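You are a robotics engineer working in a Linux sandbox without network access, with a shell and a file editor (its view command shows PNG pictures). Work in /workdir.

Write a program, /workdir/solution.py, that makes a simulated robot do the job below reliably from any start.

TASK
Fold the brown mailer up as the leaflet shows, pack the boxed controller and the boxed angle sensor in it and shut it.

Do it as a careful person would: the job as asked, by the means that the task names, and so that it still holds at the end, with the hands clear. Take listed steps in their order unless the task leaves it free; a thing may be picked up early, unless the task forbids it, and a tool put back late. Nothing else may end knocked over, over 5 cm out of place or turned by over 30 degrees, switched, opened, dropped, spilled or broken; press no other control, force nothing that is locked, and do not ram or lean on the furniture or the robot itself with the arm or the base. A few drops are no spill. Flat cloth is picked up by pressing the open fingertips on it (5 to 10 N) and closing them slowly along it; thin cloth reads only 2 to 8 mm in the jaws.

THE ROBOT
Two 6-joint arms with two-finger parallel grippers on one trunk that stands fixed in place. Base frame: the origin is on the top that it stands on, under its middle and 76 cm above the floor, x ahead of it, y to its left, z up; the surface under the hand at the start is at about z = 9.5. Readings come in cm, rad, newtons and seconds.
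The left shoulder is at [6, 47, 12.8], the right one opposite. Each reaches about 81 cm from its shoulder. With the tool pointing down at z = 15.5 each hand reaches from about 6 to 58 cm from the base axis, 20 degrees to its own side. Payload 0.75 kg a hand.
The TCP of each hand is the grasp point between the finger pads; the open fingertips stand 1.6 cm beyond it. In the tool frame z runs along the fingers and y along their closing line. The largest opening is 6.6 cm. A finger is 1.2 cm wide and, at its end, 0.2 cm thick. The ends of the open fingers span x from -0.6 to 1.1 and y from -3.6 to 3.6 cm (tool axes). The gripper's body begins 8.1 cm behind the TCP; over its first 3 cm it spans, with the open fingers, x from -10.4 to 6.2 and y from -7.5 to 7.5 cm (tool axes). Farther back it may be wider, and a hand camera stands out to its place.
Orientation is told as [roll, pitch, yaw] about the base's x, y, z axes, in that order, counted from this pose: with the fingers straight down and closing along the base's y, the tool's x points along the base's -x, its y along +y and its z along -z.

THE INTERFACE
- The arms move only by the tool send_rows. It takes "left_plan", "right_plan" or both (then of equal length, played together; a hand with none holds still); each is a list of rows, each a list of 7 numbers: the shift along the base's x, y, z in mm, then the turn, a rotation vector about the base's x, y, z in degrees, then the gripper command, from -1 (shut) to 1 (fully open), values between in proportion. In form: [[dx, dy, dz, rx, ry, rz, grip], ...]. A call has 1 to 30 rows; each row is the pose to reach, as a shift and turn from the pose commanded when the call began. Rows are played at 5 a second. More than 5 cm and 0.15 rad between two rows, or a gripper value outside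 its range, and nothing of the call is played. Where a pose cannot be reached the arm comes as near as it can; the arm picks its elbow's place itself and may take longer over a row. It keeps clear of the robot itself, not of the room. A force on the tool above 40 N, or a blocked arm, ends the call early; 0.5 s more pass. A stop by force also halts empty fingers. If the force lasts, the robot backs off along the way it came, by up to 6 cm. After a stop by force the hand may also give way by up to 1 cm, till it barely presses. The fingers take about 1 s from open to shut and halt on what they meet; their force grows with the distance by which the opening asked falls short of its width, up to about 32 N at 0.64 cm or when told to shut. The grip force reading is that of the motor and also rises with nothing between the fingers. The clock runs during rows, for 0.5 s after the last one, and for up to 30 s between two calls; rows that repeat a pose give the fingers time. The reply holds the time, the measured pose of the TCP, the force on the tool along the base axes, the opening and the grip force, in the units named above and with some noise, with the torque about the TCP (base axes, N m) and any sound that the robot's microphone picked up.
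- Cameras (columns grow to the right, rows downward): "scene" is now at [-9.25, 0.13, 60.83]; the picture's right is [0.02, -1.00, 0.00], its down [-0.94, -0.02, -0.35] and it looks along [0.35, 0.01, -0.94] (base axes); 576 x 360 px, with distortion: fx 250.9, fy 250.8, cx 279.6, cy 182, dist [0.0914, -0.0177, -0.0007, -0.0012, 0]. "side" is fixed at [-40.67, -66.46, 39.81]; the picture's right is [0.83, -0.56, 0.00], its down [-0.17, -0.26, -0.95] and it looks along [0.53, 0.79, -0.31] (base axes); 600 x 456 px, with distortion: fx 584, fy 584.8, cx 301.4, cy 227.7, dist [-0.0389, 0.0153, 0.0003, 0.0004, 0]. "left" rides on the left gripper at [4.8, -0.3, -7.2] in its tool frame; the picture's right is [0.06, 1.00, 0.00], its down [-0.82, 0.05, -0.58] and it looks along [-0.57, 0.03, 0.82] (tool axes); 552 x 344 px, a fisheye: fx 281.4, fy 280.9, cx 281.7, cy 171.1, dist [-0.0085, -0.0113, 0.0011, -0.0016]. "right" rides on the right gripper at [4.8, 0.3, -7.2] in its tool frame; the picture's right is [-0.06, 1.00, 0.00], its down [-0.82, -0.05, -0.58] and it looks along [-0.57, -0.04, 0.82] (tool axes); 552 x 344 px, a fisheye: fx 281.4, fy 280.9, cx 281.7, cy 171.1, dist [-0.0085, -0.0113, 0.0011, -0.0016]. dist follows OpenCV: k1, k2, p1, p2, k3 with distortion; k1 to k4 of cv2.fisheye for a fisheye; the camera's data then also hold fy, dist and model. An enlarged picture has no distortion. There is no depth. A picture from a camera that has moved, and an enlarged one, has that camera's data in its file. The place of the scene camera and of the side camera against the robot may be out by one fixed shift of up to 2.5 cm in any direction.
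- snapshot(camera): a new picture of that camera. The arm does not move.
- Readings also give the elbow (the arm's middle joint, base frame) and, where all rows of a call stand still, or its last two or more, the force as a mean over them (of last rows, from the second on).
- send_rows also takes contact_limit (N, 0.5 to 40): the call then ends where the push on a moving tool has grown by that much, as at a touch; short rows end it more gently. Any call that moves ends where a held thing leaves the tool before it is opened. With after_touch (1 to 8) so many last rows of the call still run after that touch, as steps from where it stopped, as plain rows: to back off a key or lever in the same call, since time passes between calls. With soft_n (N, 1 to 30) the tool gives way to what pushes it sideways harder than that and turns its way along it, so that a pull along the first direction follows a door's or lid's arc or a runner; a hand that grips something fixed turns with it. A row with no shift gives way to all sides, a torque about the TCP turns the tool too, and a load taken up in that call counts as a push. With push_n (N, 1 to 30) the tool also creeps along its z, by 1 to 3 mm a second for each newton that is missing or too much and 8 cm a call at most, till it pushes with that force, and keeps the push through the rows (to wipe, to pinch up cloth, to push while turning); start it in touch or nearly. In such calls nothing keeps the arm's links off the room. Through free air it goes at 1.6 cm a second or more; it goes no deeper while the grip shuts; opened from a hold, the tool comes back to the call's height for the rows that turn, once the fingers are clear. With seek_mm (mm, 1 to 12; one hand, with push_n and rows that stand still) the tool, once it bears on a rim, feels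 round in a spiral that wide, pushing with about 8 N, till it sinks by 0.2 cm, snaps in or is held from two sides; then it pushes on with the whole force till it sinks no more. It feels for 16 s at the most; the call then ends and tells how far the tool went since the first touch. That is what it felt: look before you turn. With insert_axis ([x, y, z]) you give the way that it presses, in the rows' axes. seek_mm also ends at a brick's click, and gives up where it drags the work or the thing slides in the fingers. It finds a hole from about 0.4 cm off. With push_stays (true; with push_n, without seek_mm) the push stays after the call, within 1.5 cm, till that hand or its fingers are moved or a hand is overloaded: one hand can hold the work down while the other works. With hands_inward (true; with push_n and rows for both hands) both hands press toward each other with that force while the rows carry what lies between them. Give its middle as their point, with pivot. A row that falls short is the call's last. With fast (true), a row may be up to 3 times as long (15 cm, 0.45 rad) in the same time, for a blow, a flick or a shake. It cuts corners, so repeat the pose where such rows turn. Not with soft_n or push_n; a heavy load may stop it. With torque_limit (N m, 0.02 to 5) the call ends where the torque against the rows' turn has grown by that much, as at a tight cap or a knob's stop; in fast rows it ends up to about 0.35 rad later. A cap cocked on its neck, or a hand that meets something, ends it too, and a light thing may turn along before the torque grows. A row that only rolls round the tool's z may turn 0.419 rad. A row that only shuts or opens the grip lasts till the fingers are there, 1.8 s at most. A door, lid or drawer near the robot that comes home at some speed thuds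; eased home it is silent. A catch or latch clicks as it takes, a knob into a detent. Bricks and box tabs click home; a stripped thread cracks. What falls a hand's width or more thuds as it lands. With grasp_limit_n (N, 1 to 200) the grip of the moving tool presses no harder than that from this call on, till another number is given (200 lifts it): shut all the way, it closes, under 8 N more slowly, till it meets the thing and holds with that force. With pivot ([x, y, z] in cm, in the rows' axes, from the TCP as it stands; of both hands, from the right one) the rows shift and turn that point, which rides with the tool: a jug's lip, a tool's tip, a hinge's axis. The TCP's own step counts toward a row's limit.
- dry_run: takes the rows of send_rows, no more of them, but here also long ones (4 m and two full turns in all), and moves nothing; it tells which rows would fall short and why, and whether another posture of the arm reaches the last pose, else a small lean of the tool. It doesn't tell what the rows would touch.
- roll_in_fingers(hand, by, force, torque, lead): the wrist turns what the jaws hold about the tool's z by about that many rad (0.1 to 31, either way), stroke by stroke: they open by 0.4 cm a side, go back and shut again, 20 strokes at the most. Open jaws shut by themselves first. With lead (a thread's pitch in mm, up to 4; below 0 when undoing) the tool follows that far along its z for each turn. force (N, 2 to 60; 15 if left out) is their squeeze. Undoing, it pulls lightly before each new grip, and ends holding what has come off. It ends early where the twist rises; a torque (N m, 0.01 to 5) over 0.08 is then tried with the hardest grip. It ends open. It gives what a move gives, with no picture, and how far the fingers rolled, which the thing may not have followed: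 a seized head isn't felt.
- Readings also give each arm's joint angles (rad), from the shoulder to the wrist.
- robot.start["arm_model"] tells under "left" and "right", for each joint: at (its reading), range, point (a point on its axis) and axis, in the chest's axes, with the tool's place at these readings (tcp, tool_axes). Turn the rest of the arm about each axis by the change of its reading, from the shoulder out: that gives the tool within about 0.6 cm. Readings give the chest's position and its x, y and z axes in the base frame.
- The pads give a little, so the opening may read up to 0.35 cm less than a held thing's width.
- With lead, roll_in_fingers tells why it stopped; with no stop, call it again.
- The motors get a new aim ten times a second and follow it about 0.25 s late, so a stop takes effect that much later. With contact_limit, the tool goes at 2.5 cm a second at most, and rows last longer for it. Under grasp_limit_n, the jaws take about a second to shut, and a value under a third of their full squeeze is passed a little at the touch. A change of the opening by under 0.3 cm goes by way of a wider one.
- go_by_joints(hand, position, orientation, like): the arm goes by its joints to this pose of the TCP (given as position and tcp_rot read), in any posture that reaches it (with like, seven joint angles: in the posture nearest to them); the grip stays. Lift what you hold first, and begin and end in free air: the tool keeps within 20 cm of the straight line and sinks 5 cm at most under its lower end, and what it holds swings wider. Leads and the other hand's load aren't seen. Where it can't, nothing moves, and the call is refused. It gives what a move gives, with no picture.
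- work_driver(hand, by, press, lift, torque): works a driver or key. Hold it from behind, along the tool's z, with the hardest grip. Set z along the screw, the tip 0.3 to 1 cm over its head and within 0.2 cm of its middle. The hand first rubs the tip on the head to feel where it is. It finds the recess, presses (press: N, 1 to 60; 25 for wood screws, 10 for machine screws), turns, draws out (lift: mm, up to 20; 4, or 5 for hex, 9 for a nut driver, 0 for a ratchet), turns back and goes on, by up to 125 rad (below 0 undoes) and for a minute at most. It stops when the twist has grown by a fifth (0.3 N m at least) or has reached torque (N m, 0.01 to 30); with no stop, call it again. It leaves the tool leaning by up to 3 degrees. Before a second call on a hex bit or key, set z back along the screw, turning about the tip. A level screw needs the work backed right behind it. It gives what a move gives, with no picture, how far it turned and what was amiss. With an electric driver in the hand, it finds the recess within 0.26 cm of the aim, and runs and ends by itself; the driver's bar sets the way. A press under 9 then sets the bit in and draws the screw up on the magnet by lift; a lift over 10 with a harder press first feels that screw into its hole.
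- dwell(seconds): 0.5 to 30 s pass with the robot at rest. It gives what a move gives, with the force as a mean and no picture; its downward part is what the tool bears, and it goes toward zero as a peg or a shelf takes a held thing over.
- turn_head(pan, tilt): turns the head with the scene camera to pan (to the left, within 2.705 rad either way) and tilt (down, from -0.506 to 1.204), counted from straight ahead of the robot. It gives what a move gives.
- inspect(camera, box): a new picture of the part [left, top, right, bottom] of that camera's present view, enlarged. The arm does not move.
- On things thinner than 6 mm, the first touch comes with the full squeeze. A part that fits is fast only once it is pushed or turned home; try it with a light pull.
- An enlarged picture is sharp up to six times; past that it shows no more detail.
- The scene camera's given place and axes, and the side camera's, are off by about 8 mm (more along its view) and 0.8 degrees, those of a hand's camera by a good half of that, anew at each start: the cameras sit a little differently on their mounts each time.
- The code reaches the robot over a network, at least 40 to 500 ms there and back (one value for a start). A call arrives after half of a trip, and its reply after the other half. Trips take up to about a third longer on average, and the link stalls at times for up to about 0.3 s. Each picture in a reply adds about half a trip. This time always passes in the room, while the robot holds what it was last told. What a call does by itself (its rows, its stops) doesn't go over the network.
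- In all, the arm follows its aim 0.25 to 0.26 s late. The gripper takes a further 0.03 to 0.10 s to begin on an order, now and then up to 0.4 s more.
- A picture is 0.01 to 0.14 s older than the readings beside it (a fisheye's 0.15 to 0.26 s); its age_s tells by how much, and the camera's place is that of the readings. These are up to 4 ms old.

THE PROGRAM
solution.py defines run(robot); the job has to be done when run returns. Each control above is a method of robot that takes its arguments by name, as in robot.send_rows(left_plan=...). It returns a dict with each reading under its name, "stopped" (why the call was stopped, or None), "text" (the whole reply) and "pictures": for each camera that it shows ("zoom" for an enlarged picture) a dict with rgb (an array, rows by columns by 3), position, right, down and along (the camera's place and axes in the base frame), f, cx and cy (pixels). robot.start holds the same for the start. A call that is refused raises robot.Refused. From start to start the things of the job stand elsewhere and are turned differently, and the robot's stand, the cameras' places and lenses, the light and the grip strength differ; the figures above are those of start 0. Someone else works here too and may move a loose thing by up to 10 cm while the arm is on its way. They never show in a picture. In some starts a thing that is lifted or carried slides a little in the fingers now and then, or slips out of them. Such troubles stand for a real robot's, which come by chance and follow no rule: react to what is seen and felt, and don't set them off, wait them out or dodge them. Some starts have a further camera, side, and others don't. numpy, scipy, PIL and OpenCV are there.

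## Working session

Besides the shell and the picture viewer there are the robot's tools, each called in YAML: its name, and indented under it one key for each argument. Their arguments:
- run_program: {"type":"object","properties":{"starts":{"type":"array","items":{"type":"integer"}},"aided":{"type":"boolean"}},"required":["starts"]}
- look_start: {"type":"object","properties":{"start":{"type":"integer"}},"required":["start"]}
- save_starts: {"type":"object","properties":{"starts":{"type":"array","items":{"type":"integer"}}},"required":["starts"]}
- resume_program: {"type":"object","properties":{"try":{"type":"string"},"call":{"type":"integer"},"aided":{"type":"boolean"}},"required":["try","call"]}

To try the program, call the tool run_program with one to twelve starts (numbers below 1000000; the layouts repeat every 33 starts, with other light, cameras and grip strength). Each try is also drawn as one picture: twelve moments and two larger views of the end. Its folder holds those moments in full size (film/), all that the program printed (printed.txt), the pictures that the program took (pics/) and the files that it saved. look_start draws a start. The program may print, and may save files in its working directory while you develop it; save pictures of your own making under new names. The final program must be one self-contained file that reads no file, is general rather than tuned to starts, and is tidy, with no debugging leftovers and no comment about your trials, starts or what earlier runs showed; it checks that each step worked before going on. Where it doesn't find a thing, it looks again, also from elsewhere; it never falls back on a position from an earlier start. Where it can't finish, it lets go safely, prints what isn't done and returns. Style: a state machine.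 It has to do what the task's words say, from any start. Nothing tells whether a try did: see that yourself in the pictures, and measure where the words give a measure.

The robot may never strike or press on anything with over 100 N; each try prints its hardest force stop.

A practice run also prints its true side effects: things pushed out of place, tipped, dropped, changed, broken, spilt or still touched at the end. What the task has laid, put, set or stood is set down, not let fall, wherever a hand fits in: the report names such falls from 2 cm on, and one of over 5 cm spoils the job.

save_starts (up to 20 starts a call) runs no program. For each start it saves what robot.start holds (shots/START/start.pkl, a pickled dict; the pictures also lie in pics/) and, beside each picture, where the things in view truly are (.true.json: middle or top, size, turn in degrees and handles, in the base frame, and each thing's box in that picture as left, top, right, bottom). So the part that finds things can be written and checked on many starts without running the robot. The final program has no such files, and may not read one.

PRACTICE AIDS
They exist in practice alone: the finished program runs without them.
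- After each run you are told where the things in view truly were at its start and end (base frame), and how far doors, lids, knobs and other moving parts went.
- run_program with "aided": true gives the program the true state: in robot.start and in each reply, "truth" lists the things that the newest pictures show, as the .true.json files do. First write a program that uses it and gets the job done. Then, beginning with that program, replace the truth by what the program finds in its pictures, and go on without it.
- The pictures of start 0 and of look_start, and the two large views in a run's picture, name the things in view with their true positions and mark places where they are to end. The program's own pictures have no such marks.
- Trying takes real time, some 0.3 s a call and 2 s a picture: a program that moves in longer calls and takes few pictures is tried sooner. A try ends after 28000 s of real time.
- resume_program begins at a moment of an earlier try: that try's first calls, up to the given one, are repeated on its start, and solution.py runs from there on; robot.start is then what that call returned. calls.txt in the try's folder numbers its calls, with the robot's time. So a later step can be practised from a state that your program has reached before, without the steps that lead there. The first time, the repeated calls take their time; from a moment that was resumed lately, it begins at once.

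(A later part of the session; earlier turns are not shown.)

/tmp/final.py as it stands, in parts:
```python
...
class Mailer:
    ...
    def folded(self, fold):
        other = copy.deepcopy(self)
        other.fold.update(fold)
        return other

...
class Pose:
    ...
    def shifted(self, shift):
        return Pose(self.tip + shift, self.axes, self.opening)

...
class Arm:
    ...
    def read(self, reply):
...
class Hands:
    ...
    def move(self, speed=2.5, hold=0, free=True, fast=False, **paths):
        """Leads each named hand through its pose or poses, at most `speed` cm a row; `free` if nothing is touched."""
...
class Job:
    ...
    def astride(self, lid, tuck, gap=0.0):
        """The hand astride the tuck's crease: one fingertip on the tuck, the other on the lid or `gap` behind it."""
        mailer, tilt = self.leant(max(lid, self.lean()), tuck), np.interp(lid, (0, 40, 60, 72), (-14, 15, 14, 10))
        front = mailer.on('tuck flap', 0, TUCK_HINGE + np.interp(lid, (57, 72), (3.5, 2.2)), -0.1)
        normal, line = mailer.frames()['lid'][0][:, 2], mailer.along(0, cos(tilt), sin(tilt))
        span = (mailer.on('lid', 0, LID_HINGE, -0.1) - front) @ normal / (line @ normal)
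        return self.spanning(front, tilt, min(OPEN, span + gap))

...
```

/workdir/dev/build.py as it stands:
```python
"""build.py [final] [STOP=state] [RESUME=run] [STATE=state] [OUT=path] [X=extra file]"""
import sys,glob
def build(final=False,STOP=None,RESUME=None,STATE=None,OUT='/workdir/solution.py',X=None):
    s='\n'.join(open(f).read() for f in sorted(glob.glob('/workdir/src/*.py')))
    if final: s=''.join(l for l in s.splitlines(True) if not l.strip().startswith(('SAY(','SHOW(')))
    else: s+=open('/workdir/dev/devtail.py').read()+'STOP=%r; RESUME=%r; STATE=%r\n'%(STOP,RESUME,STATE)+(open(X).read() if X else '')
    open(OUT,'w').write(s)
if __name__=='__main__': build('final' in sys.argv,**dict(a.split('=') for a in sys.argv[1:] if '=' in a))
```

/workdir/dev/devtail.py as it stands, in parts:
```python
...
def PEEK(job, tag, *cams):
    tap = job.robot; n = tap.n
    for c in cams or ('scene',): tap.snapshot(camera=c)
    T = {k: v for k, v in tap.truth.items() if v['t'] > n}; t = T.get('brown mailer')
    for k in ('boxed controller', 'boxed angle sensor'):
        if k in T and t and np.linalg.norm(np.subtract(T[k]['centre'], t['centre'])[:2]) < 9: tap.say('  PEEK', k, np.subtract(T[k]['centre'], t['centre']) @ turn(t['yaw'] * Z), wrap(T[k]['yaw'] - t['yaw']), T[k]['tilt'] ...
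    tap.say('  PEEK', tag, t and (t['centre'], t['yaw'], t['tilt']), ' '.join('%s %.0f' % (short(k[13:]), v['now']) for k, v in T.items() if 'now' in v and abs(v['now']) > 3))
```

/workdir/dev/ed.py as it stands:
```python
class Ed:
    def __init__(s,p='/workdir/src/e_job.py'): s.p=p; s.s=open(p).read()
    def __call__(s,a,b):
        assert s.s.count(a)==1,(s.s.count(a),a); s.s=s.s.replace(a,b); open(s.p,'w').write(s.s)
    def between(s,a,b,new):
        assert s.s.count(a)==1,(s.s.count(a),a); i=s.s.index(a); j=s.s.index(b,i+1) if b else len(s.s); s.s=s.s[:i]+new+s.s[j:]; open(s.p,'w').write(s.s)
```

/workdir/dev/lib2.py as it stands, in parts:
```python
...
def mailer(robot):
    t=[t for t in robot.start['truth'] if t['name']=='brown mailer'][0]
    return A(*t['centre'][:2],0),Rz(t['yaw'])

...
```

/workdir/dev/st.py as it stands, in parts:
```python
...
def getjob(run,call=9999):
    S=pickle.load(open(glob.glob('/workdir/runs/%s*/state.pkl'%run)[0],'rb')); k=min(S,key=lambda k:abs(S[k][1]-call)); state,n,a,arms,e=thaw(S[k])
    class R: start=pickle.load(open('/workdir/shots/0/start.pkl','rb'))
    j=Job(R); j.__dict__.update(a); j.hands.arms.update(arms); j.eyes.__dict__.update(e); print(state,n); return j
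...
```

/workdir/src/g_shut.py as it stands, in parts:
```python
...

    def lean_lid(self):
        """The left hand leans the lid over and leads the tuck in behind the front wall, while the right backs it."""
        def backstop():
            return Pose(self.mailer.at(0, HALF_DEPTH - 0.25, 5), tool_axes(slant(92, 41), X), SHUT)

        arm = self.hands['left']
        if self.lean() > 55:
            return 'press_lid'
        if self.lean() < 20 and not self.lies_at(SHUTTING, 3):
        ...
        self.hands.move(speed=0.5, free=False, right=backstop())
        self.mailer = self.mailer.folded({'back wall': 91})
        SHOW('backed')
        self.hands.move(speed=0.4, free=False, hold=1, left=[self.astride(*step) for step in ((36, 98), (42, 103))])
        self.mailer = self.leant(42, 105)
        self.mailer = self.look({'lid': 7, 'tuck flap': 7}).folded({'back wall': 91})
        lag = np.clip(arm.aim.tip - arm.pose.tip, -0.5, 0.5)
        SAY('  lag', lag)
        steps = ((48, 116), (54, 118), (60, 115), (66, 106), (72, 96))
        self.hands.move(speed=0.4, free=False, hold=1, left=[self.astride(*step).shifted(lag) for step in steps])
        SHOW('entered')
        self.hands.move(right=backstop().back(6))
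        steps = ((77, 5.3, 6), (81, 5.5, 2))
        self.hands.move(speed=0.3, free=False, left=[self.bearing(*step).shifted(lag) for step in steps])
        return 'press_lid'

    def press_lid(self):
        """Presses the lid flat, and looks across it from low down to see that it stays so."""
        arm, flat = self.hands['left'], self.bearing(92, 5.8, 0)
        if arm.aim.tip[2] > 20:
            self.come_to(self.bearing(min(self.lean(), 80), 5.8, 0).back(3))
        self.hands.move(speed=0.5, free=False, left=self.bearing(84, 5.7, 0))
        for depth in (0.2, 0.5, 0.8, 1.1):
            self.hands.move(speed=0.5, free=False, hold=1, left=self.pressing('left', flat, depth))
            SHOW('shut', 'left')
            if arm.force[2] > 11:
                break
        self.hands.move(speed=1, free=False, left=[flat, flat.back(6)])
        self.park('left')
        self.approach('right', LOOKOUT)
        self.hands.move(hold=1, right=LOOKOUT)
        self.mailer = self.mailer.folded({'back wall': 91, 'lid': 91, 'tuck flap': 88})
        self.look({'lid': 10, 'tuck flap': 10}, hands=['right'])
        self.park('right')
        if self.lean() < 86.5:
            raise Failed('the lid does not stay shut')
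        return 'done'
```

```bash
cd /workdir && grep -h -A12 "STATE lean_lid" runs/089_start11[34]/log.txt | sed 's/LFE.*//' | cut -c1-200; echo; grep -n -B12 -A22 "FAILED" runs/089_start115/log.txt | sed 's/LFE.*//' | cut -c1-190; cat > /tmp/op.py <<'E'
import sys
sys.path.insert(0,'/workdir/dev')
from st import *
j=getjob('089_start113',9999); j.mailer=j.mailer.folded({'back wall':91,'lid':41,'tuck flap':105})
for s in ((30,94),(36,98),(42,103),(48,116),(54,118),(60,115),(66,106),(72,96)):
    p=j.astride(*s); print(s,(p.tip-j.mailer.origin)@j.mailer.axes,round(p.opening,2))
E
python3 /tmp/op.py
```

```text
712 #328 STATE lean_lid
717 #331   look 196 0.98 at [13.44 14.05  0.1 ] yaw 168.0 err [-0.36 -0.05  0.  ] 0.0 tilt 0 FW 86/86 BW 87 TF 47/45 
732 #337   backed l tip [13.63 14.71 13.22] err [0.08 0.14 0.31] rot [-0.29 -0.39  0.42] F [ 0.7 -0.6  2.6] w 3.97
732 #337   backed r tip [12.36  9.32  4.91] err [-0.13 -0.23 -0.19] rot [ 0.06 -0.09  0.04] F [-0.5 -7.2  0.6] w 0.0
734 #339   look 100 0.99 at [13.45 14.19  0.1 ] yaw 168.3 err [-0.35 -0.11 -0.  ] 0.3 tilt 0 FW 86/86 BW 91/91 L 42/41 TF 103/104 
734 #339   lag [-0.01 -0.07 -0.17]
739 #340   entered l tip [13.99 16.45  7.66] err [ 0.06 -0.02  0.27] rot [-0.27 -0.35  0.38] F [-1.2  3.7  2. ] w 5.02
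739 #340   entered r tip [12.36  9.57  5.03] err [-0.13  0.03 -0.07] rot [ 0.47 -0.12  0.04] F [-0.2 -3.   0.8] w 0.0
743 #342 STATE press_lid
745 #344   shut l tip [14.32 18.45  6.21] err [ 0.02 -0.09  0.16] rot [-0.21 -0.16  0.32] F [ 1.1 -1.9  3.6] w 6.61
746 #345   shut l tip [14.32 18.38  6.16] err [ 0.05 -0.3   0.41] rot [-0.38 -0.13  0.31] F [-0.2  1.6 17.1] w 6.51
758 #353   look 321 0.94 at [13.69 15.33  0.1 ] yaw 168.8 err [-0.41 -0.07  0.  ] 0.8 tilt 0 FW 84 BW 91/91 L 91/92 TF 88 
758 #353   look 322 0.95 at [13.69 15.33  0.1 ] yaw 168.8 err [-0.41 -0.07  0.  ] 0.8 tilt 0 FW 83 BW 91/91 L 91/92 TF 54 
--
686 #326 STATE lean_lid
690 #329   look 184 0.98 at [13.15 14.17  0.1 ] yaw 167.0 err [-0.35 -0.03  0.  ] 1.0 tilt 0 FW 86/87 BW 87 TF 46/45 
705 #335   backed l tip [13.47 14.79 13.09] err [0.19 0.1  0.18] rot [ 0.06 -0.24  0.85] F [-0.5 -1.4  2.9] w 3.93
705 #335   backed r tip [11.9   9.49  4.93] err [-0.22 -0.2  -0.17] rot [ 0.04 -0.12 -0.03] F [-0.8 -5.9  1.7] w 0.0
707 #337   look 100 0.99 at [13.23 14.47  0.1 ] yaw 167.1 err [-0.37 -0.03  0.  ] 1.1 tilt 0 FW 86/87 BW 91/91 L 43/43 TF 103/103 
707 #337   lag [-0.2  -0.11 -0.23]
712 #338   entered l tip [13.66 16.58  7.65] err [ 0.09 -0.12  0.32] rot [-0.34 -0.47  0.87] F [-0.8  3.1  3.5] w 4.95
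712 #338   entered r tip [11.91  9.71  5.03] err [-0.21  0.02 -0.07] rot [ 0.44 -0.22 -0.14] F [-0.8 -2.   0.7] w 0.0
715 #340 STATE press_lid
717 #342   shut l tip [14.14 18.73  6.37] err [-0.04 -0.08  0.32] rot [ 0.01 -0.17  0.61] F [-1.8  0.6 13.6] w 6.56
729 #350   look 319 0.94 at [13.57 15.81  0.1 ] yaw 167.9 err [-0.33 -0.09 -0.  ] 0.9 tilt 0 FW 84 BW 91/91 L 91/91 TF 88 
729 #350   look 343 0.91 at [13.57 15.8   0.1 ] yaw 167.9 err [-0.33 -0.1  -0.  ] 0.9 tilt 0 FW 84 BW 91/91 L 88/91 TF 88 
738 #352 END done cpu 1046

93-474 #225   look 211 0.98 at [10.03 10.02  0.1 ] yaw 152.7 err [ 0.03 -0.08  0.  ] -0.3 tilt 0 FW 87 BW 86 
94-474 #225 STATE turn_to_pack
95-480 #228   look 211 0.98 at [10.03 10.03  0.1 ] yaw 152.8 err [ 0.03 -0.07  0.  ] -0.2 tilt 0 FW 87/87 BW 86 
96-486 #230   hold l tip [ 7.18  4.35 18.23] err [ 0.05 -0.04 -0.11] rot [ 0.3  -0.13  0.23] F [-0.5 -5.8  2.2] w 0.12
97-502 #237   look 222 0.98 at [12.68 12.21  0.1 ] yaw 20.3 err [0.08 0.01 0.  ] 0.3 tilt 0 FW 87 BW 85/85 
98-502 #237 STATE take_stock
99-502 #237 STATE pick
100-502 #238   parcel controller [ 17.24 -18.09   2.4 ] -99.0 0.59
101-502 #238   room [ 1.75 -4.5  -1.04 -4.84 -3.15  1.37 -0.63 -0.63 -2.06 -2.06]
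102-510 #242   parcel controller [ 16.99 -18.22   2.4 ] -99.0 0.81
103-510 #243   dry every row is in reach
104-515 #245   down r tip [ 16.88 -19.36   2.35] err [0.1  0.14 0.9 ] rot [ 0.86 -1.06  0.67] F [-1.2 -6.5 26.8] w 6.59
105:515 #245 FAILED pick the fingers came down on the boxed controller
106-515 #245 STATE recover
107-525 #255   look 223 0.99 at [12.68 12.21  0.1 ] yaw 20.4 err [0.08 0.01 0.  ] 0.4 tilt 0 FW 87 BW 85/85 
108-525 #255 STATE turn_to_pack
109-525 #255 STATE take_stock
110-525 #255 STATE pick
111-525 #256   parcel controller [ 15.65 -15.1    2.4 ] -99.0 0.58
112-525 #256   room [-0.98 -4.5  -0.94 -2.77 -3.04  1.45 -1.5   0.06 -3.66 -1.15]
113-532 #260   parcel controller [ 15.46 -15.42   2.4 ] -100.0 0.81
114-532 #261   dry every row is in reach
115-536 #263   down r tip [ 15.6  -14.15   1.44] err [-0.09 -0.01 -0.01] rot [ 0.02  0.18 -0.05] F [0.5 0.8 1.7] w 6.59
116-538 #264   gripped r tip [ 15.59 -14.18   1.4 ] err [-0.1  -0.04 -0.05] rot [-0.03  0.19 -0.05] F [-0.4 -1.3  4. ] w 5.43
117-540 #265 STATE place
118-547 #269   look 196 0.98 at [12.67 12.21  0.1 ] yaw 20.4 err [0.07 0.01 0.  ] 0.4 tilt 0 FW 87/87 BW 85/85 
119-547 #270   load 0.65 [-0.  -0.1  0. ] [0. 0. 0.]
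120-552 #272   set down r tip [13.59 11.81  1.23] err [-0.54  0.07  0.48] rot [0.49 0.06 0.37] F [-0.5 -3.1 11.8] w 5.43
121-556 #274 STATE take_stock
122-559 #277   look 224 0.99 at [12.68 12.21  0.1 ] yaw 20.4 err [0.08 0.01 0.  ] 0.4 tilt 0 FW 87 BW 85/85 
123-559 #278   parcel controller [13.26 12.77  2.2 ] 111.0 0.73
124-559 #278   true controller [0.68 0.39 1.2 ] 91.0 0
125-559 #278 STATE make_room
126-568 #282   look 173 0.96 at [12.66 12.25  0.1 ] yaw 20.4 err [0.06 0.05 0.  ] 0.4 tilt 0 FW 88/87 BW 85/85 
127-575 #285   spread r tip [ 9.57 12.08  0.75] err [-0.25 -0.07 -0.35] rot [-0.21  0.28  0.38] F [0.1 1.4 1.9] w 4.19
done 355
(30, 94) [-0.   -1.93 11.12] 4.35
(36, 98) [ 0.   -1.89 11.09] 4.13
(42, 103) [ 0.   -1.75 10.97] 3.97
(48, 116) [-0.   -1.44  9.73] 3.94
(54, 118) [ 0.   -1.45  8.87] 4.21
(60, 115) [ 0.   -1.67  8.29] 4.43
(66, 106) [ 0.   -2.09  7.9 ] 4.67
(72, 96) [-0.   -2.39  7.46] 4.9
```

```bash
cd /workdir && python3 - <<'E'
s=open('src/g_shut.py').read()
i=s.index('    def lean_lid(self):'); j=s.index('    def press_lid(self):')
body=s[i:j].replace('def lean_lid','def exp')
old="        self.hands.move(speed=0.4, free=False, hold=1, left=[self.astride(*step).shifted(lag) for step in steps])\n"
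assert old in body
body=body.replace(old,"""        for step in steps:
            self.hands.move(speed=0.4, free=False, left=self.astride(*step).shifted(lag))
            SHOW(str(step), 'left'); PEEK(self, str(step), 'scene', 'left')
""")
import textwrap
open('xp/lid5.py','w').write('\n'+textwrap.dedent(body)+'\nJob.exp=exp\n')
E
python3 dev/build.py RESUME=089_start113@328 STATE=exp X=xp/lid5.py STOP=press_lid
```

```text
(no output)
```

resume_program:
  try: "089_start113"
  call: 328
  aided: true

```text
start 113: the program ran to its end; ended at 745 s after 28 calls; force stops 0; side effects: mailer lid is still touched; picture: runs/090_start113/film.png
truly, at the start (base frame, cm): brown mailer middle [3.6, 21.0, 0.1], turned -82.0 degrees; boxed controller middle [15.9, -22.3, 1.4], turned -25.0 degrees; brown mailer inside top [4.0, 21.0, 0.3], turned -82.0 degrees; boxed angle sensor middle [12.2, -30.2, 1.4], turned -25.0 degrees; red battery lead middle [34.3, -5.0, 12.0]; red crocodile clip middle [40.9, -7.8, 20.3], turned -85.0 degrees; lead battery middle [44.3, -8.1, 14.9], turned -85.0 degrees; red motor switch middle [28.8, -21.0, 11.8], turned to 12.0 degrees (shut -12.0, open 12.0); black switch box middle [28.8, -21.0, 10.5], turned -90.0 degrees; mailer leaflet middle [48.5, 32.4, 13.3], turned -95.0 degrees; black battery lead middle [40.1, -22.7, 13.5]; grey usb cable middle [49.0, -1.1, 4.1]; brown mailer tuck flap middle [26.8, 24.3, 0.1], turned to -0.0 degrees (shut 90.0, open 0.0); grey usb plug middle [47.6, -19.4, 11.7], turned 75.0 degrees; brown mailer right lid wing middle [20.7, 13.8, 0.1], turned to 0.0 degrees (shut 90.0, open 0.0); loose-ended white wire middle [40.4, -27.4, 12.0]
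truly, at the end (base frame, cm): brown mailer middle [14.7, 16.1, 0.1], turned 169.0 degrees; boxed controller middle [11.6, 16.4, 1.3], turned -99.0 degrees; brown mailer inside top [14.6, 15.7, 0.3], turned 169.0 degrees; boxed angle sensor middle [17.7, 15.2, 1.2], turned -101.0 degrees; brown mailer lid middle [14.6, 15.8, 8.0], turned to 68.7 degrees (shut 90.0, open 0.0); brown mailer tuck flap middle [15.5, 20.5, 6.8], turned to 101.9 degrees (shut 90.0, open 0.0); brown mailer front wall middle [15.7, 21.1, 3.2], turned to 85.2 degrees (shut 90.0, open 0.0); brown mailer left lid wing middle [21.7, 15.2, 5.8], turned to 92.8 degrees (shut 90.0, open 0.0); brown mailer left wall top middle [22.5, 14.5, 6.4], turned to 83.9 degrees (shut 90.0, open 0.0); brown mailer right lid wing middle [7.8, 18.0, 5.8], turned to 93.6 degrees (shut 90.0, open 0.0); brown mailer back wall middle [13.7, 11.4, 3.3], turned to 91.2 degrees (shut 90.0, open 0.0); brown mailer right wall top middle [6.9, 17.6, 6.4], turned to 94.6 degrees (shut 90.0, open 0.0); brown mailer left inner wall middle [22.1, 14.6, 3.4], turned to 95.4 degrees (shut 90.0, open 0.0); brown mailer left front ear middle [23.0, 17.5, 3.3], turned to 89.4 degrees (shut 90.0, open 0.0); brown mailer left outer wall middle [22.7, 14.5, 3.3], turned to 89.6 degrees (shut 90.0, open 0.0); brown mailer right inner wall middle [7.2, 17.6, 3.3], turned to 84.7 degrees (shut 90.0, open 0.0)
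truly, parts that move: red motor switch turns from -12 (shut) to 12 (open) degrees: 12 at the start, 12 to 12 on the way, 12 at the end; brown mailer tuck flap turns from 90 (shut) to 0 (open) degrees: -0 at the start, -2.9 to 132.2 on the way, 101.9 at the end; brown mailer right lid wing turns from 90 (shut) to 0 (open) degrees: 0 at the start, 0 to 172 on the way, 93.6 at the end; brown mailer right inner wall turns from 90 (shut) to 0 (open) degrees: -0 at the start, -1.6 to 100.9 on the way, 84.7 at the end; brown mailer right back ear turns from 90 (shut) to 0 (open) degrees: 0 at the start, -52.5 to 164.9 on the way, 89.4 at the end; brown mailer right wall top turns from 90 (shut) to 0 (open) degrees: -0 at the start, -2 to 98.4 on the way, 94.6 at the end; brown mailer lid turns from 90 (shut) to 0 (open) degrees: -0 at the start, -1.6 to 68.7 on the way, 68.7 at the end; brown mailer left lid wing turns from 90 (shut) to 0 (open) degrees: 0 at the start, 0 to 172 on the way, 92.8 at the end
```

```bash
cd /workdir && d=$(ls -d runs/090_*) && sed 's/LFE [0-9].*RIW [0-9]*//' $d/log.txt | grep -v boxed | cut -c1-200
```

```text
707 #0 TEXT ['3.40 times; it has an f, cx and cy of its own']
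707 #328 resumed 712.5 exp
712 #328 STATE exp
716 #331   look 198 0.98 at [13.93 14.15  0.1 ] yaw 168.3 err [-0.37 -0.05  0.  ] 0.3 tilt 0 FW 86/86 BW 87 TF 47/45 /84 RLWi 96/94
731 #337   backed l tip [14.09 14.85 12.96] err [0.05 0.15 0.05] rot [ 0.13 -0.34  0.53] F [ 1.4 -1.8  2.8] w 3.95
731 #337   backed r tip [12.92  9.42  4.92] err [-0.08 -0.22 -0.18] rot [ 0.17 -0.14 -0.25] F [-1.1 -6.2  0.6] w 0.0
733 #339   look 101 0.98 at [13.93 14.26  0.1 ] yaw 168.5 err [-0.37 -0.04 -0.  ] 0.5 tilt 0 FW 86/86 BW 91/91 L 44/44 TF 105/105  RLWi 96/94
733 #339   lag [ 0.02 -0.13  0.14]
736 #340   (48, 116) l tip [14.31 15.63  9.83] err [ 0.07  0.1  -0.14] rot [ 0.35 -0.06  0.31] F [1.  0.2 3.7] w 4.03
736 #342   PEEK (48, 116) ([14.3, 14.4, 0.1], 168.0, 0) TF 114 L 40 RLWi 94 LLWi 93 RWT 95 LWT 84 FW 86 BW 91 LBE 89 RBE 89 LIW 95 LOW 90
738 #343   (54, 118) l tip [14.23 15.56  8.87] err [-0.02  0.   -0.24] rot [0.02 0.19 0.35] F [0.9 1.1 3.9] w 4.25
738 #345   PEEK (54, 118) ([14.4, 14.7, 0.1], 169.0, 0) TF 129 L 49 RLWi 94 LLWi 93 RWT 95 LWT 84 FW 86 BW 91 LBE 89 RBE 89 LIW 95 LOW 90
740 #346   (60, 115) l tip [14.26 15.76  8.34] err [-0.03 -0.02 -0.19] rot [0.21 0.05 0.12] F [ 0.1 -1.1  5.7] w 4.38
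740 #348   PEEK (60, 115) ([14.4, 15.0, 0.1], 169.0, 0) TF 129 L 53 RLWi 94 LLWi 93 RWT 95 LWT 84 FW 86 BW 91 LBE 89 RBE 89 LIW 95 LFE 89
743 #349   (66, 106) l tip [14.39 15.99  8.1 ] err [ 0.02 -0.19 -0.04] rot [-0.08 -0.14  0.43] F [-1.8  2.1  2.4] w 4.31
743 #351   PEEK (66, 106) ([14.5, 15.3, 0.1], 169.0, 0) TF 128 L 54 RLWi 94 LLWi 93 RWT 95 LWT 84 FW 86 BW 91 LBE 89 RBE 89 LIW 95 LFE 89
745 #352   (72, 96) l tip [14.48 16.34  7.76] err [ 0.04 -0.14  0.05] rot [-0.21  0.02  0.28] F [-1.7  1.7  3.2] w 4.66
745 #354   PEEK (72, 96) ([14.5, 15.4, 0.1], 169.0, 0) TF 122 L 58 RLWi 94 LLWi 93 RWT 95 LWT 84 FW 86 BW 91 LBE 89 RBE 89 LIW 95 LFE 89
745 #354   entered l tip [14.48 16.34  7.76] err [ 0.04 -0.14  0.05] rot [-0.21  0.02  0.28] F [-1.7  1.7  3.2] w 4.66
745 #354   entered r tip [12.9   9.74  5.02] err [-0.1   0.09 -0.08] rot [ 0.58 -0.24 -0.25] F [-1.4 -1.2  0.4] w 0.0
750 #356 END press_lid cpu 54
```

```bash
cd /workdir && python3 dev/build.py RESUME=089_start113@328 STATE=exp X=xp/lid5.py
```

```text
(no output)
```

resume_program:
  try: "089_start113"
  call: 328
  aided: true

```text
start 113: the program ran to its end; ended at 767 s after 40 calls; force stops 0; side effects: none; picture: runs/091_start113/film.png
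truly, at the start (base frame, cm): brown mailer middle [3.6, 21.0, 0.1], turned -82.0 degrees; boxed controller middle [15.9, -22.3, 1.4], turned -25.0 degrees; brown mailer inside top [4.0, 21.0, 0.3], turned -82.0 degrees; boxed angle sensor middle [12.2, -30.2, 1.4], turned -25.0 degrees; red battery lead middle [34.3, -5.0, 12.0]; red crocodile clip middle [40.9, -7.8, 20.3], turned -85.0 degrees; lead battery middle [44.3, -8.1, 14.9], turned -85.0 degrees; red motor switch middle [28.8, -21.0, 11.8], turned to 12.0 degrees (shut -12.0, open 12.0); black switch box middle [28.8, -21.0, 10.5], turned -90.0 degrees; mailer leaflet middle [48.5, 32.4, 13.3], turned -95.0 degrees; black battery lead middle [40.1, -22.7, 13.5]; grey usb cable middle [49.0, -1.1, 4.1]; brown mailer tuck flap middle [26.8, 24.3, 0.1], turned to -0.0 degrees (shut 90.0, open 0.0); grey usb plug middle [47.6, -19.4, 11.7], turned 75.0 degrees; brown mailer right lid wing middle [20.7, 13.8, 0.1], turned to 0.0 degrees (shut 90.0, open 0.0); loose-ended white wire middle [40.4, -27.4, 12.0]
truly, at the end (base frame, cm): brown mailer middle [14.7, 16.1, 0.1], turned 169.0 degrees; boxed controller middle [11.7, 16.3, 1.3], turned -100.0 degrees; brown mailer inside top [14.6, 15.7, 0.3], turned 169.0 degrees; red motor switch middle [28.8, -21.0, 11.8], turned to 12.0 degrees (shut -12.0, open 12.0); black switch box middle [28.8, -21.0, 10.5], turned -90.0 degrees; brown mailer tuck flap middle [15.6, 20.7, 3.9], turned to 91.9 degrees (shut 90.0, open 0.0); brown mailer lid middle [14.7, 16.1, 6.5], turned to 87.0 degrees (shut 90.0, open 0.0); brown mailer front wall middle [15.7, 21.1, 3.2], turned to 85.4 degrees (shut 90.0, open 0.0); brown mailer left wall top middle [22.5, 14.5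, 6.4], turned to 83.9 degrees (shut 90.0, open 0.0); grey spares tray middle [14.1, -26.1, 0.5], turned -25.0 degrees; red battery lead middle [34.3, -5.0, 12.0]; brown mailer right wall top middle [6.9, 17.7, 6.4], turned to 94.6 degrees (shut 90.0, open 0.0); brown mailer left front ear middle [23.0, 17.4, 3.3], turned to 89.4 degrees (shut 90.0, open 0.0); brown mailer right front ear middle [7.5, 20.6, 3.3], turned to 89.4 degrees (shut 90.0, open 0.0); brown mailer right lid wing middle [7.7, 17.5, 4.2], turned to 93.6 degrees (shut 90.0, open 0.0); red supply lead middle [30.0, -35.0, 10.1]
truly, parts that move: red motor switch turns from -12 (shut) to 12 (open) degrees: 12 at the start, 12 to 12 on the way, 12 at the end; brown mailer tuck flap turns from 90 (shut) to 0 (open) degrees: -0 at the start, -0 to 130.1 on the way, 91.9 at the end; brown mailer right lid wing turns from 90 (shut) to 0 (open) degrees: 0 at the start, 0 to 93.7 on the way, 93.6 at the end; brown mailer lid turns from 90 (shut) to 0 (open) degrees: 1.5 at the start, 1.5 to 91.6 on the way, 87 at the end; brown mailer left lid wing turns from 90 (shut) to 0 (open) degrees: 92.9 at the start, 92.9 to 92.9 on the way, 92.9 at the end; brown mailer right wall top turns from 90 (shut) to 0 (open) degrees: 95.3 at the start, 94.6 to 95.3 on the way, 94.6 at the end; brown mailer left wall top turns from 90 (shut) to 0 (open) degrees: 84.1 at the start, 83.9 to 84.1 on the way, 83.9 at the end; brown mailer front wall turns from 90 (shut) to 0 (open) degrees: 86.3 at the start, 85.4 to 86.3 on the way, 85.4 at the end
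```

```bash
cd /workdir && d=$(ls -d runs/091_*) && sed 's/LFE [0-9].*RIW [0-9]*//; s/RLWi.*//' $d/log.txt | grep -v boxed | tail -22 | cut -c1-170
```

```text
712 #328 STATE exp
716 #331   look 197 0.98 at [13.93 14.15  0.1 ] yaw 168.3 err [-0.37 -0.05  0.  ] 0.3 tilt 0 FW 86/86 BW 87 TF 47/45 /84 
731 #337   backed l tip [14.02 14.85 12.95] err [-0.03  0.14  0.03] rot [ 0.39 -0.15  0.25] F [ 0.7 -2.   4.1] w 3.98
731 #337   backed r tip [12.96  9.37  4.92] err [-0.04 -0.28 -0.18] rot [ 0.32  0.03 -0.15] F [-1.8 -6.   1. ] w 0.0
733 #339   look 99 0.98 at [13.92 14.24  0.1 ] yaw 168.5 err [-0.38 -0.06 -0.  ] 0.5 tilt 0 FW 86/86 BW 91/91 L 43/42 TF 106/107 /85 
733 #339   lag [ 0.1  -0.08  0.15]
735 #340   (48, 116) l tip [14.28 15.61  9.87] err [-0.03  0.04 -0.11] rot [-0.02  0.2   0.12] F [0.8 1.  4.1] w 3.93
735 #342   PEEK (48, 116) ([14.3, 14.4, 0.1], 168.0, 0) TF 119 L 44 
738 #343   (54, 118) l tip [14.19 15.57  8.86] err [-0.13 -0.02 -0.26] rot [0.02 0.2  0.11] F [ 1.7 -0.4  6.5] w 3.96
738 #345   PEEK (54, 118) ([14.4, 14.7, 0.1], 168.0, 0) TF 124 L 48 
740 #346   (60, 115) l tip [14.28 15.75  8.34] err [-0.09 -0.06 -0.2 ] rot [-0.05  0.22  0.22] F [ 0.  -0.3  3.5] w 4.46
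740 #348   PEEK (60, 115) ([14.4, 15.0, 0.1], 169.0, 0) TF 130 L 53 
742 #349   (66, 106) l tip [14.39 16.05  8.11] err [-0.06 -0.16 -0.03] rot [-0.13 -0.06  0.25] F [-2.2  3.   3.3] w 4.34
742 #351   PEEK (66, 106) ([14.5, 15.1, 0.1], 168.0, 0) TF 125 L 56 
745 #352   (72, 96) l tip [14.54 16.37  7.77] err [ 0.04 -0.14  0.06] rot [-0.21  0.08  0.39] F [-0.9  1.7  1.6] w 5.25
745 #354   PEEK (72, 96) ([14.6, 15.3, 0.1], 169.0, 0) TF 123 L 60 
745 #354   entered l tip [14.54 16.37  7.77] err [ 0.04 -0.14  0.06] rot [-0.21  0.08  0.39] F [-0.9  1.7  1.6] w 5.25
745 #354   entered r tip [12.99  9.71  5.03] err [-0.01  0.06 -0.07] rot [ 0.68 -0.13 -0.14] F [ 0.3 -3.5  0.1] w 0.0
749 #356 STATE press_lid
751 #358   shut l tip [14.87 18.36  6.2 ] err [ 0.1  -0.23  0.15] rot [-0.29 -0.24  0.16] F [-0.5  1.6 17.8] w 6.56
764 #366   look 318 0.98 at [14.26 16.02  0.1 ] yaw 169.0 err [-0.44 -0.08  0.  ] -0.0 tilt 0 FW 85/85 BW 91/91 L 91/87 TF 88/92 /85 
772 #368 END done cpu 75
```

```bash
cd /workdir && python3 - <<'E'
import sys; sys.path.insert(0,'dev')
from ed import Ed
e=Ed('src/g_shut.py')
e("((48, 116), (54, 118), (60, 115), (66, 106), (72, 96))","((48, 113), (54, 114), (60, 112), (66, 104), (72, 95))")
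s=open('src/g_shut.py').read()
i=s.index('    def lean_lid(self):'); j=s.index('    def press_lid(self):')
body=s[i:j].replace('def lean_lid','def exp').replace("((48, 113), (54, 114), (60, 112), (66, 104), (72, 95))","((48, 98), (54, 95), (60, 93), (66, 92), (72, 90))").replace("SHOW('entered')","SHOW('entered'); PEEK(self,'entered')").replace("        def backstop():","        self.checkpoint='lean_lid'\n        def backstop():")
import textwrap
open('xp/lid6.py','w').write('\n'+textwrap.dedent(body)+'\nJob.exp=exp\n')
E
python3 dev/build.py RESUME=089_start113@328 STATE=exp X=xp/lid6.py
```

```text
(no output)
```

resume_program:
  try: "089_start113"
  call: 328
  aided: true

```text
start 113: the program ran to its end; ended at 760 s after 27 calls; force stops 0; side effects: none; picture: runs/092_start113/film.png
truly, at the start (base frame, cm): brown mailer middle [3.6, 21.0, 0.1], turned -82.0 degrees; boxed controller middle [15.9, -22.3, 1.4], turned -25.0 degrees; brown mailer inside top [4.0, 21.0, 0.3], turned -82.0 degrees; boxed angle sensor middle [12.2, -30.2, 1.4], turned -25.0 degrees; red battery lead middle [34.3, -5.0, 12.0]; red crocodile clip middle [40.9, -7.8, 20.3], turned -85.0 degrees; lead battery middle [44.3, -8.1, 14.9], turned -85.0 degrees; red motor switch middle [28.8, -21.0, 11.8], turned to 12.0 degrees (shut -12.0, open 12.0); black switch box middle [28.8, -21.0, 10.5], turned -90.0 degrees; mailer leaflet middle [48.5, 32.4, 13.3], turned -95.0 degrees; black battery lead middle [40.1, -22.7, 13.5]; grey usb cable middle [49.0, -1.1, 4.1]; brown mailer tuck flap middle [26.8, 24.3, 0.1], turned to -0.0 degrees (shut 90.0, open 0.0); grey usb plug middle [47.6, -19.4, 11.7], turned 75.0 degrees; brown mailer right lid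 wing middle [20.7, 13.8, 0.1], turned to 0.0 degrees (shut 90.0, open 0.0); loose-ended white wire middle [40.4, -27.4, 12.0]
truly, at the end (base frame, cm): brown mailer middle [14.4, 15.4, 0.1], turned 168.0 degrees; boxed controller middle [11.5, 15.7, 1.3], turned -100.0 degrees; brown mailer inside top [14.3, 15.1, 0.3], turned 168.0 degrees; boxed angle sensor middle [17.4, 14.5, 1.2], turned -101.0 degrees; red motor switch middle [28.8, -21.0, 11.8], turned to 12.0 degrees (shut -12.0, open 12.0); black switch box middle [28.8, -21.0, 10.5], turned -90.0 degrees; brown mailer front wall middle [15.4, 20.5, 3.2], turned to 84.5 degrees (shut 90.0, open 0.0); brown mailer tuck flap middle [15.3, 20.0, 3.1], turned to 87.3 degrees (shut 90.0, open 0.0); brown mailer lid middle [14.4, 15.4, 6.2], turned to 92.1 degrees (shut 90.0, open 0.0); grey spares tray middle [14.1, -26.1, 0.5], turned -25.0 degrees; brown mailer left wall top middle [22.2, 13.8, 6.4], turned to 83.9 degrees (shut 90.0, open 0.0); red battery lead middle [34.3, -5.0, 12.0]; brown mailer left front ear middle [22.8, 16.8, 3.3], turned to 89.4 degrees (shut 90.0, open 0.0); brown mailer right wall top middle [6.6, 17.1, 6.4], turned to 94.6 degrees (shut 90.0, open 0.0); brown mailer right front ear middle [7.2, 20.0, 3.3], turned to 89.4 degrees (shut 90.0, open 0.0); red supply lead middle [30.0, -35.0, 10.1]
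truly, parts that move: red motor switch turns from -12 (shut) to 12 (open) degrees: 12 at the start, 12 to 12 on the way, 12 at the end; brown mailer tuck flap turns from 90 (shut) to 0 (open) degrees: -0 at the start, -0 to 108.1 on the way, 87.3 at the end; brown mailer right lid wing turns from 90 (shut) to 0 (open) degrees: 0 at the start, 0 to 93.7 on the way, 93.6 at the end; brown mailer lid turns from 90 (shut) to 0 (open) degrees: 1.5 at the start, 1.5 to 92.2 on the way, 92.1 at the end; brown mailer left lid wing turns from 90 (shut) to 0 (open) degrees: 92.9 at the start, 92.8 to 92.9 on the way, 92.8 at the end; brown mailer right wall top turns from 90 (shut) to 0 (open) degrees: 95.3 at the start, 94.6 to 95.3 on the way, 94.6 at the end; brown mailer left wall top turns from 90 (shut) to 0 (open) degrees: 84.1 at the start, 83.9 to 84.1 on the way, 83.9 at the end; brown mailer front wall turns from 90 (shut) to 0 (open) degrees: 86.3 at the start, 84.5 to 91.1 on the way, 84.5 at the end
```

```bash
cd /workdir && d=$(ls -d runs/092_*) && sed 's/LFE [0-9].*RIW [0-9]*//; s/RLWi.*//' $d/log.txt | grep -v "boxed\|TEXT" | tail -42 | cut -c1-150
```

```text
707 #328 resumed 712.5 exp
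712 #328 STATE exp
716 #331   look 199 0.98 at [13.93 14.15  0.1 ] yaw 168.3 err [-0.37 -0.05  0.  ] 0.3 tilt 0 FW 86/86 BW 87 TF 47/45 /84 
731 #337   backed l tip [14.07 14.9  12.84] err [ 0.03  0.2  -0.07] rot [ 0.13 -0.34  0.53] F [ 1.6 -1.4  2.4] w 3.99
731 #337   backed r tip [12.88  9.41  4.93] err [-0.12 -0.23 -0.17] rot [ 0.17 -0.14 -0.25] F [-1.  -6.2  0.9] w 0.0
733 #339   look 100 0.98 at [13.93 14.28  0.1 ] yaw 168.5 err [-0.37 -0.02 -0.  ] 0.5 tilt 0 FW 86/86 BW 91/91 L 43/43 TF 106/106 /85 
733 #339   lag [ 0.06 -0.12  0.2 ]
737 #340   entered l tip [14.61 16.39  7.96] err [ 0.1  -0.33  0.13] rot [-0.55 -0.2   0.16] F [ 0.6 -0.3  3.4] w 4.91
737 #340   entered r tip [12.89  9.6   4.98] err [-0.11 -0.05 -0.12] rot [ 0.35 -0.25 -0.25] F [-0.9 -4.4  1.1] w 0.0
737 #341   PEEK entered ([14.4, 14.4, 0.1], 168.0, 0) TF 108 L 63 
741 #343 STATE press_lid
744 #345   shut l tip [14.72 18.38  6.15] err [-0.05 -0.25  0.1 ] rot [-0.36  0.02 -0.18] F [-1.1  1.  18.4] w 6.55
756 #353   look 323 0.95 at [14.   15.39  0.1 ] yaw 168.7 err [-0.4  -0.01  0.  ] 0.7 tilt 0 FW 84 BW 91/90 L 91/92 TF 88  
756 #353   look 351 0.93 at [14.   15.39  0.1 ] yaw 168.7 err [-0.4  -0.01 -0.  ] 0.7 tilt 0 FW 84 BW 91/90 L 88/92 TF 88  
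764 #355 END done cpu 60
```

```bash
cd /workdir && python3 - <<'E'
import sys; sys.path.insert(0,'dev')
from ed import Ed
e=Ed('src/g_shut.py')
e("((48, 113), (54, 114), (60, 112), (66, 104), (72, 95))","((48, 112), (54, 113), (60, 111), (66, 103), (72, 95))")
e=Ed('xp/lid6.py')
e("((48, 98), (54, 95), (60, 93), (66, 92), (72, 90))","((42,90),(48, 76), (54, 70), (60, 70), (66, 72), (72, 75))")
E
python3 dev/build.py RESUME=089_start113@328 STATE=exp X=xp/lid6.py
```

```text
(no output)
```

resume_program:
  try: "089_start113"
  call: 328
  aided: true

```text
start 113: the program ran to its end; ended at 1111 s after 236 calls; force stops 0; side effects: none; picture: runs/093_start113/film.png
truly, at the start (base frame, cm): brown mailer middle [3.6, 21.0, 0.1], turned -82.0 degrees; boxed controller middle [15.9, -22.3, 1.4], turned -25.0 degrees; brown mailer inside top [4.0, 21.0, 0.3], turned -82.0 degrees; boxed angle sensor middle [12.2, -30.2, 1.4], turned -25.0 degrees; red battery lead middle [34.3, -5.0, 12.0]; red crocodile clip middle [40.9, -7.8, 20.3], turned -85.0 degrees; lead battery middle [44.3, -8.1, 14.9], turned -85.0 degrees; red motor switch middle [28.8, -21.0, 11.8], turned to 12.0 degrees (shut -12.0, open 12.0); black switch box middle [28.8, -21.0, 10.5], turned -90.0 degrees; mailer leaflet middle [48.5, 32.4, 13.3], turned -95.0 degrees; black battery lead middle [40.1, -22.7, 13.5]; grey usb cable middle [49.0, -1.1, 4.1]; brown mailer tuck flap middle [26.8, 24.3, 0.1], turned to -0.0 degrees (shut 90.0, open 0.0); grey usb plug middle [47.6, -19.4, 11.7], turned 75.0 degrees; brown mailer right lid wing middle [20.7, 13.8, 0.1], turned to 0.0 degrees (shut 90.0, open 0.0); loose-ended white wire middle [40.4, -27.4, 12.0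]
truly, at the end (base frame, cm): brown mailer middle [13.4, 14.8, 0.1], turned 172.0 degrees; boxed controller middle [10.1, 15.9, 1.3], turned -95.0 degrees; brown mailer inside top [13.4, 14.4, 0.3], turned 172.0 degrees; boxed angle sensor middle [16.9, 15.0, 1.2], turned -98.0 degrees; brown mailer tuck flap middle [14.2, 20.6, 11.9], turned to 27.7 degrees (shut 90.0, open 0.0); red motor switch middle [28.8, -21.0, 11.8], turned to 12.0 degrees (shut -12.0, open 12.0); black switch box middle [28.8, -21.0, 10.5], turned -90.0 degrees; brown mailer lid middle [13.3, 14.0, 9.0], turned to 55.2 degrees (shut 90.0, open 0.0); brown mailer left lid wing middle [20.5, 14.3, 7.1], turned to 92.6 degrees (shut 90.0, open 0.0); grey spares tray middle [14.1, -26.1, 0.5], turned -25.0 degrees; brown mailer front wall middle [14.1, 19.9, 3.2], turned to 84.2 degrees (shut 90.0, open 0.0); brown mailer left wall top middle [21.3, 13.7, 6.4], turned to 83.9 degrees (shut 90.0, open 0.0); red battery lead middle [34.3, -5.0, 12.0]; brown mailer right lid wing middle [6.5, 16.2, 7.1], turned to 93.4 degrees (shut 90.0, open 0.0); red supply lead middle [30.0, -35.0, 10.1]; brown mailer right wall top middle [5.5, 15.8, 6.4], turned to 94.4 degrees (shut 90.0, open 0.0)
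truly, parts that move: red motor switch turns from -12 (shut) to 12 (open) degrees: 12 at the start, 12 to 12 on the way, 12 at the end; brown mailer tuck flap turns from 90 (shut) to 0 (open) degrees: -0 at the start, -0 to 107.9 on the way, 27.7 at the end; brown mailer right lid wing turns from 90 (shut) to 0 (open) degrees: 0 at the start, 0 to 93.7 on the way, 93.4 at the end; brown mailer lid turns from 90 (shut) to 0 (open) degrees: 1.5 at the start, 1.5 to 88.3 on the way, 55.2 at the end; brown mailer left lid wing turns from 90 (shut) to 0 (open) degrees: 92.9 at the start, 92.6 to 92.9 on the way, 92.6 at the end; brown mailer right wall top turns from 90 (shut) to 0 (open) degrees: 95.3 at the start, 94.4 to 95.3 on the way, 94.4 at the end; brown mailer left wall top turns from 90 (shut) to 0 (open) degrees: 84.1 at the start, 83.9 to 84.1 on the way, 83.9 at the end; brown mailer front wall turns from 90 (shut) to 0 (open) degrees: 86.3 at the start, 84.1 to 86.3 on the way, 84.2 at the end
press_lid: the lid does not stay shut
press_lid: the lid does not stay shut
press_lid: the lid does not stay shut
press_lid: the lid does not stay shut
press_lid: the lid does not stay shut
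press_lid: the lid does not stay shut
Not done: shut the lid
```

```bash
cd /workdir && d=$(ls -d runs/093_*) && sed 's/LFE [0-9].*RIW [0-9]*//; s/RLWi.*//' $d/log.txt | grep -v "boxed\|TEXT" | tail -48 | cut -c1-150
```

```text
940 #460   entered r tip [12.8  11.53  6.53] err [0.09 0.75 1.43] rot [ 2.2  -0.1  -0.27] F [-0.3 -5.5  9.4] w 0.01
944 #462 STATE press_lid
946 #464   shut l tip [14.07 19.6   6.48] err [ 0.09 -0.22  0.44] rot [-0.65 -0.3   0.1 ] F [-1.4  1.6 10.9] w 6.59
947 #465   shut l tip [14.06 19.57  6.42] err [ 0.12 -0.38  0.67] rot [-0.83 -0.34  0.1 ] F [-1.2  1.9 21.2] w 6.55
960 #473   look 233 0.68 at [13.35 15.1   0.1 ] yaw 171.2 err [-0.35 -0.1  -0.  ] 0.2 tilt 0 FW 84 BW 91/91 L 91/54 TF 88/29  
960 #473   look 254 0.69 at [13.34 15.1   0.1 ] yaw 171.2 err [-0.36 -0.1  -0.  ] 0.2 tilt 0 FW 84 BW 92/91 L 36/54 TF 84/29  
960 #475   look 24 0.09 at [14.32 18.24  0.1 ] yaw -156.3 err [ 0.62  3.04 -0.  ] 32.7 tilt 0 FW 84 BW 91/91 L 91/54 TF 88/29  
960 #475   look 57 0.18 at [14.08 17.15  0.1 ] yaw -156.8 err [ 0.38  1.95 -0.  ] 32.2 tilt 0 FW 84 BW 89/91 L 40/54 TF 88/29  
974 #477 FAILED press_lid the lid does not stay shut
974 #477 STATE recover
982 #486   look 202 1.00 at [13.34 15.1   0.1 ] yaw 171.2 err [-0.36 -0.1   0.  ] 0.2 tilt 0 FW 84/84 BW 93 L 52/54 TF 32/29  
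982 #486 STATE lean_lid
988 #489   look 202 1.00 at [13.35 15.1   0.1 ] yaw 171.2 err [-0.35 -0.1  -0.  ] 0.2 tilt 0 FW 84/84 BW 93 L 52/54 TF 31/29 /85 
1000 #495   backed l tip [13.99 17.43  9.34] err [ 0.27 -0.1   0.11] rot [-0.04 -0.43  0.18] F [0.8 1.8 0.9] w 5.28
1000 #495   backed r tip [12.83 11.06  6.61] err [0.19 0.5  1.51] rot [ 1.92 -0.29 -0.38] F [ 0.5 -8.8 11.6] w 0.01
1002 #497   look 71 0.72 at [13.18 15.25  0.1 ] yaw 172.6 err [-0.42 -0.05 -0.  ] 0.6 tilt 0 FW 84/84 BW 92/91 L 52/74 TF 105/36 /85 
1002 #499   look 70 0.74 at [13.18 15.29  0.1 ] yaw 172.6 err [-0.42 -0.11 -0.  ] 0.6 tilt 0 FW 84/84 BW 92/91 L 54/74 TF 105/36 /85 
1002 #499   lag [-0.22 -0.04  0.09]
1007 #500   entered l tip [13.48 17.68  7.77] err [0.21 0.02 0.11] rot [-0.44 -0.08  0.21] F [-1.3  3.1 -0.1] w 4.98
1007 #500   entered r tip [12.8  11.21  6.53] err [0.16 0.65 1.43] rot [ 1.98 -0.28 -0.37] F [ 0.9 -5.8 10.4] w 0.01
1011 #502 STATE press_lid
1013 #504   shut l tip [13.87 19.55  6.44] err [ 0.15 -0.15  0.39] rot [-0.75 -0.35 -0.05] F [-0.6  0.1 12.7] w 6.57
1025 #512   look 232 0.67 at [13.2  14.94  0.1 ] yaw 172.6 err [-0.4  -0.06 -0.  ] 0.6 tilt 0 FW 84 BW 91/91 L 91/54 TF 88/29  
1025 #512   look 254 0.69 at [13.19 14.94  0.1 ] yaw 172.6 err [-0.41 -0.06 -0.  ] 0.6 tilt 0 FW 84 BW 92/91 L 36/54 TF 84/29  
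1025 #514   look 25 0.09 at [14.14 18.04  0.1 ] yaw -155.9 err [ 0.54  3.04 -0.  ] 32.1 tilt 0 FW 84 BW 91/91 L 91/54 TF 88/29  
1025 #514   look 60 0.19 at [13.95 17.31  0.1 ] yaw -159.1 err [ 0.35  2.31 -0.  ] 28.9 tilt 0 FW 84 BW 91/91 L 40/54 TF 91/29  
1040 #516 FAILED press_lid the lid does not stay shut
1040 #516 STATE recover
1048 #525   look 201 1.00 at [13.19 14.94  0.1 ] yaw 172.6 err [-0.41 -0.06  0.  ] 0.6 tilt 0 FW 84/84 BW 93 L 52/54 TF 31/29  
1048 #525 STATE lean_lid
1054 #528   look 201 1.00 at [13.19 14.93  0.1 ] yaw 172.6 err [-0.41 -0.07 -0.  ] 0.6 tilt 0 FW 84/84 BW 93 L 52/54 TF 31/29  
1067 #534   backed l tip [13.68 17.36  9.33] err [ 0.18 -0.    0.11] rot [ 0.02 -0.14 -0.  ] F [-1.2  2.8  0. ] w 5.24
1067 #534   backed r tip [12.76 10.84  6.45] err [0.17 0.47 1.35] rot [ 1.7  -0.41 -0.15] F [-1.1 -9.  10. ] w 0.0
1068 #536   look 70 0.69 at [13.08 15.45  0.1 ] yaw 173.0 err [-0.42 -0.05 -0.  ] 0.0 tilt 0 FW 84/84 BW 91/91 L 41/74 TF 99/36 /85 
1068 #538   look 71 0.76 at [13.08 15.49  0.1 ] yaw 173.0 err [-0.42 -0.11 -0.  ] 0.0 tilt 0 FW 84/84 BW 92/91 L 50/74 TF 105/36 /85 
1068 #538   lag [-0.13  0.03  0.09]
1074 #539   entered l tip [13.37 17.98  7.73] err [0.12 0.05 0.07] rot [-0.15 -0.12 -0.23] F [-1.   3.  -0.3] w 4.89
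1074 #539   entered r tip [12.73 11.    6.45] err [0.13 0.63 1.35] rot [ 1.81 -0.46 -0.09] F [ 0.3 -6.8  9.5] w 0.0
1077 #541 STATE press_lid
1080 #543   shut l tip [13.7  19.7   6.48] err [ 0.12 -0.2   0.44] rot [-0.61 -0.16 -0.08] F [-0.4  0.7 10.1] w 6.57
1081 #544   shut l tip [13.71 19.7   6.4 ] err [ 0.15 -0.34  0.65] rot [-1.02 -0.22 -0.09] F [-1.4  2.5 23.3] w 6.56
1093 #552   look 222 0.66 at [13.04 14.67  0.1 ] yaw 172.9 err [-0.36 -0.13 -0.  ] 0.9 tilt 0 FW 84 BW 91/91 L 91/55 TF 88/28  
1093 #552   look 243 0.69 at [13.03 14.67  0.1 ] yaw 172.9 err [-0.37 -0.13 -0.  ] 0.9 tilt 0 FW 84 BW 91/91 L 39/55 TF 93/28  
1093 #554   look 20 0.08 at [13.97 17.83  0.1 ] yaw -155.1 err [0.57 3.03 0.  ] 32.9 tilt 0 FW 84 BW 91/91 L 91/55 TF 88/28  
1093 #554   look 63 0.21 at [13.86 17.28  0.1 ] yaw -156.5 err [ 0.46  2.48 -0.  ] 31.5 tilt 0 FW 83 BW 90/91 L 42/55 TF 94/28  
1108 #556 FAILED press_lid the lid does not stay shut
1108 #556 STATE give_up
1116 #564 END done cpu 454
```

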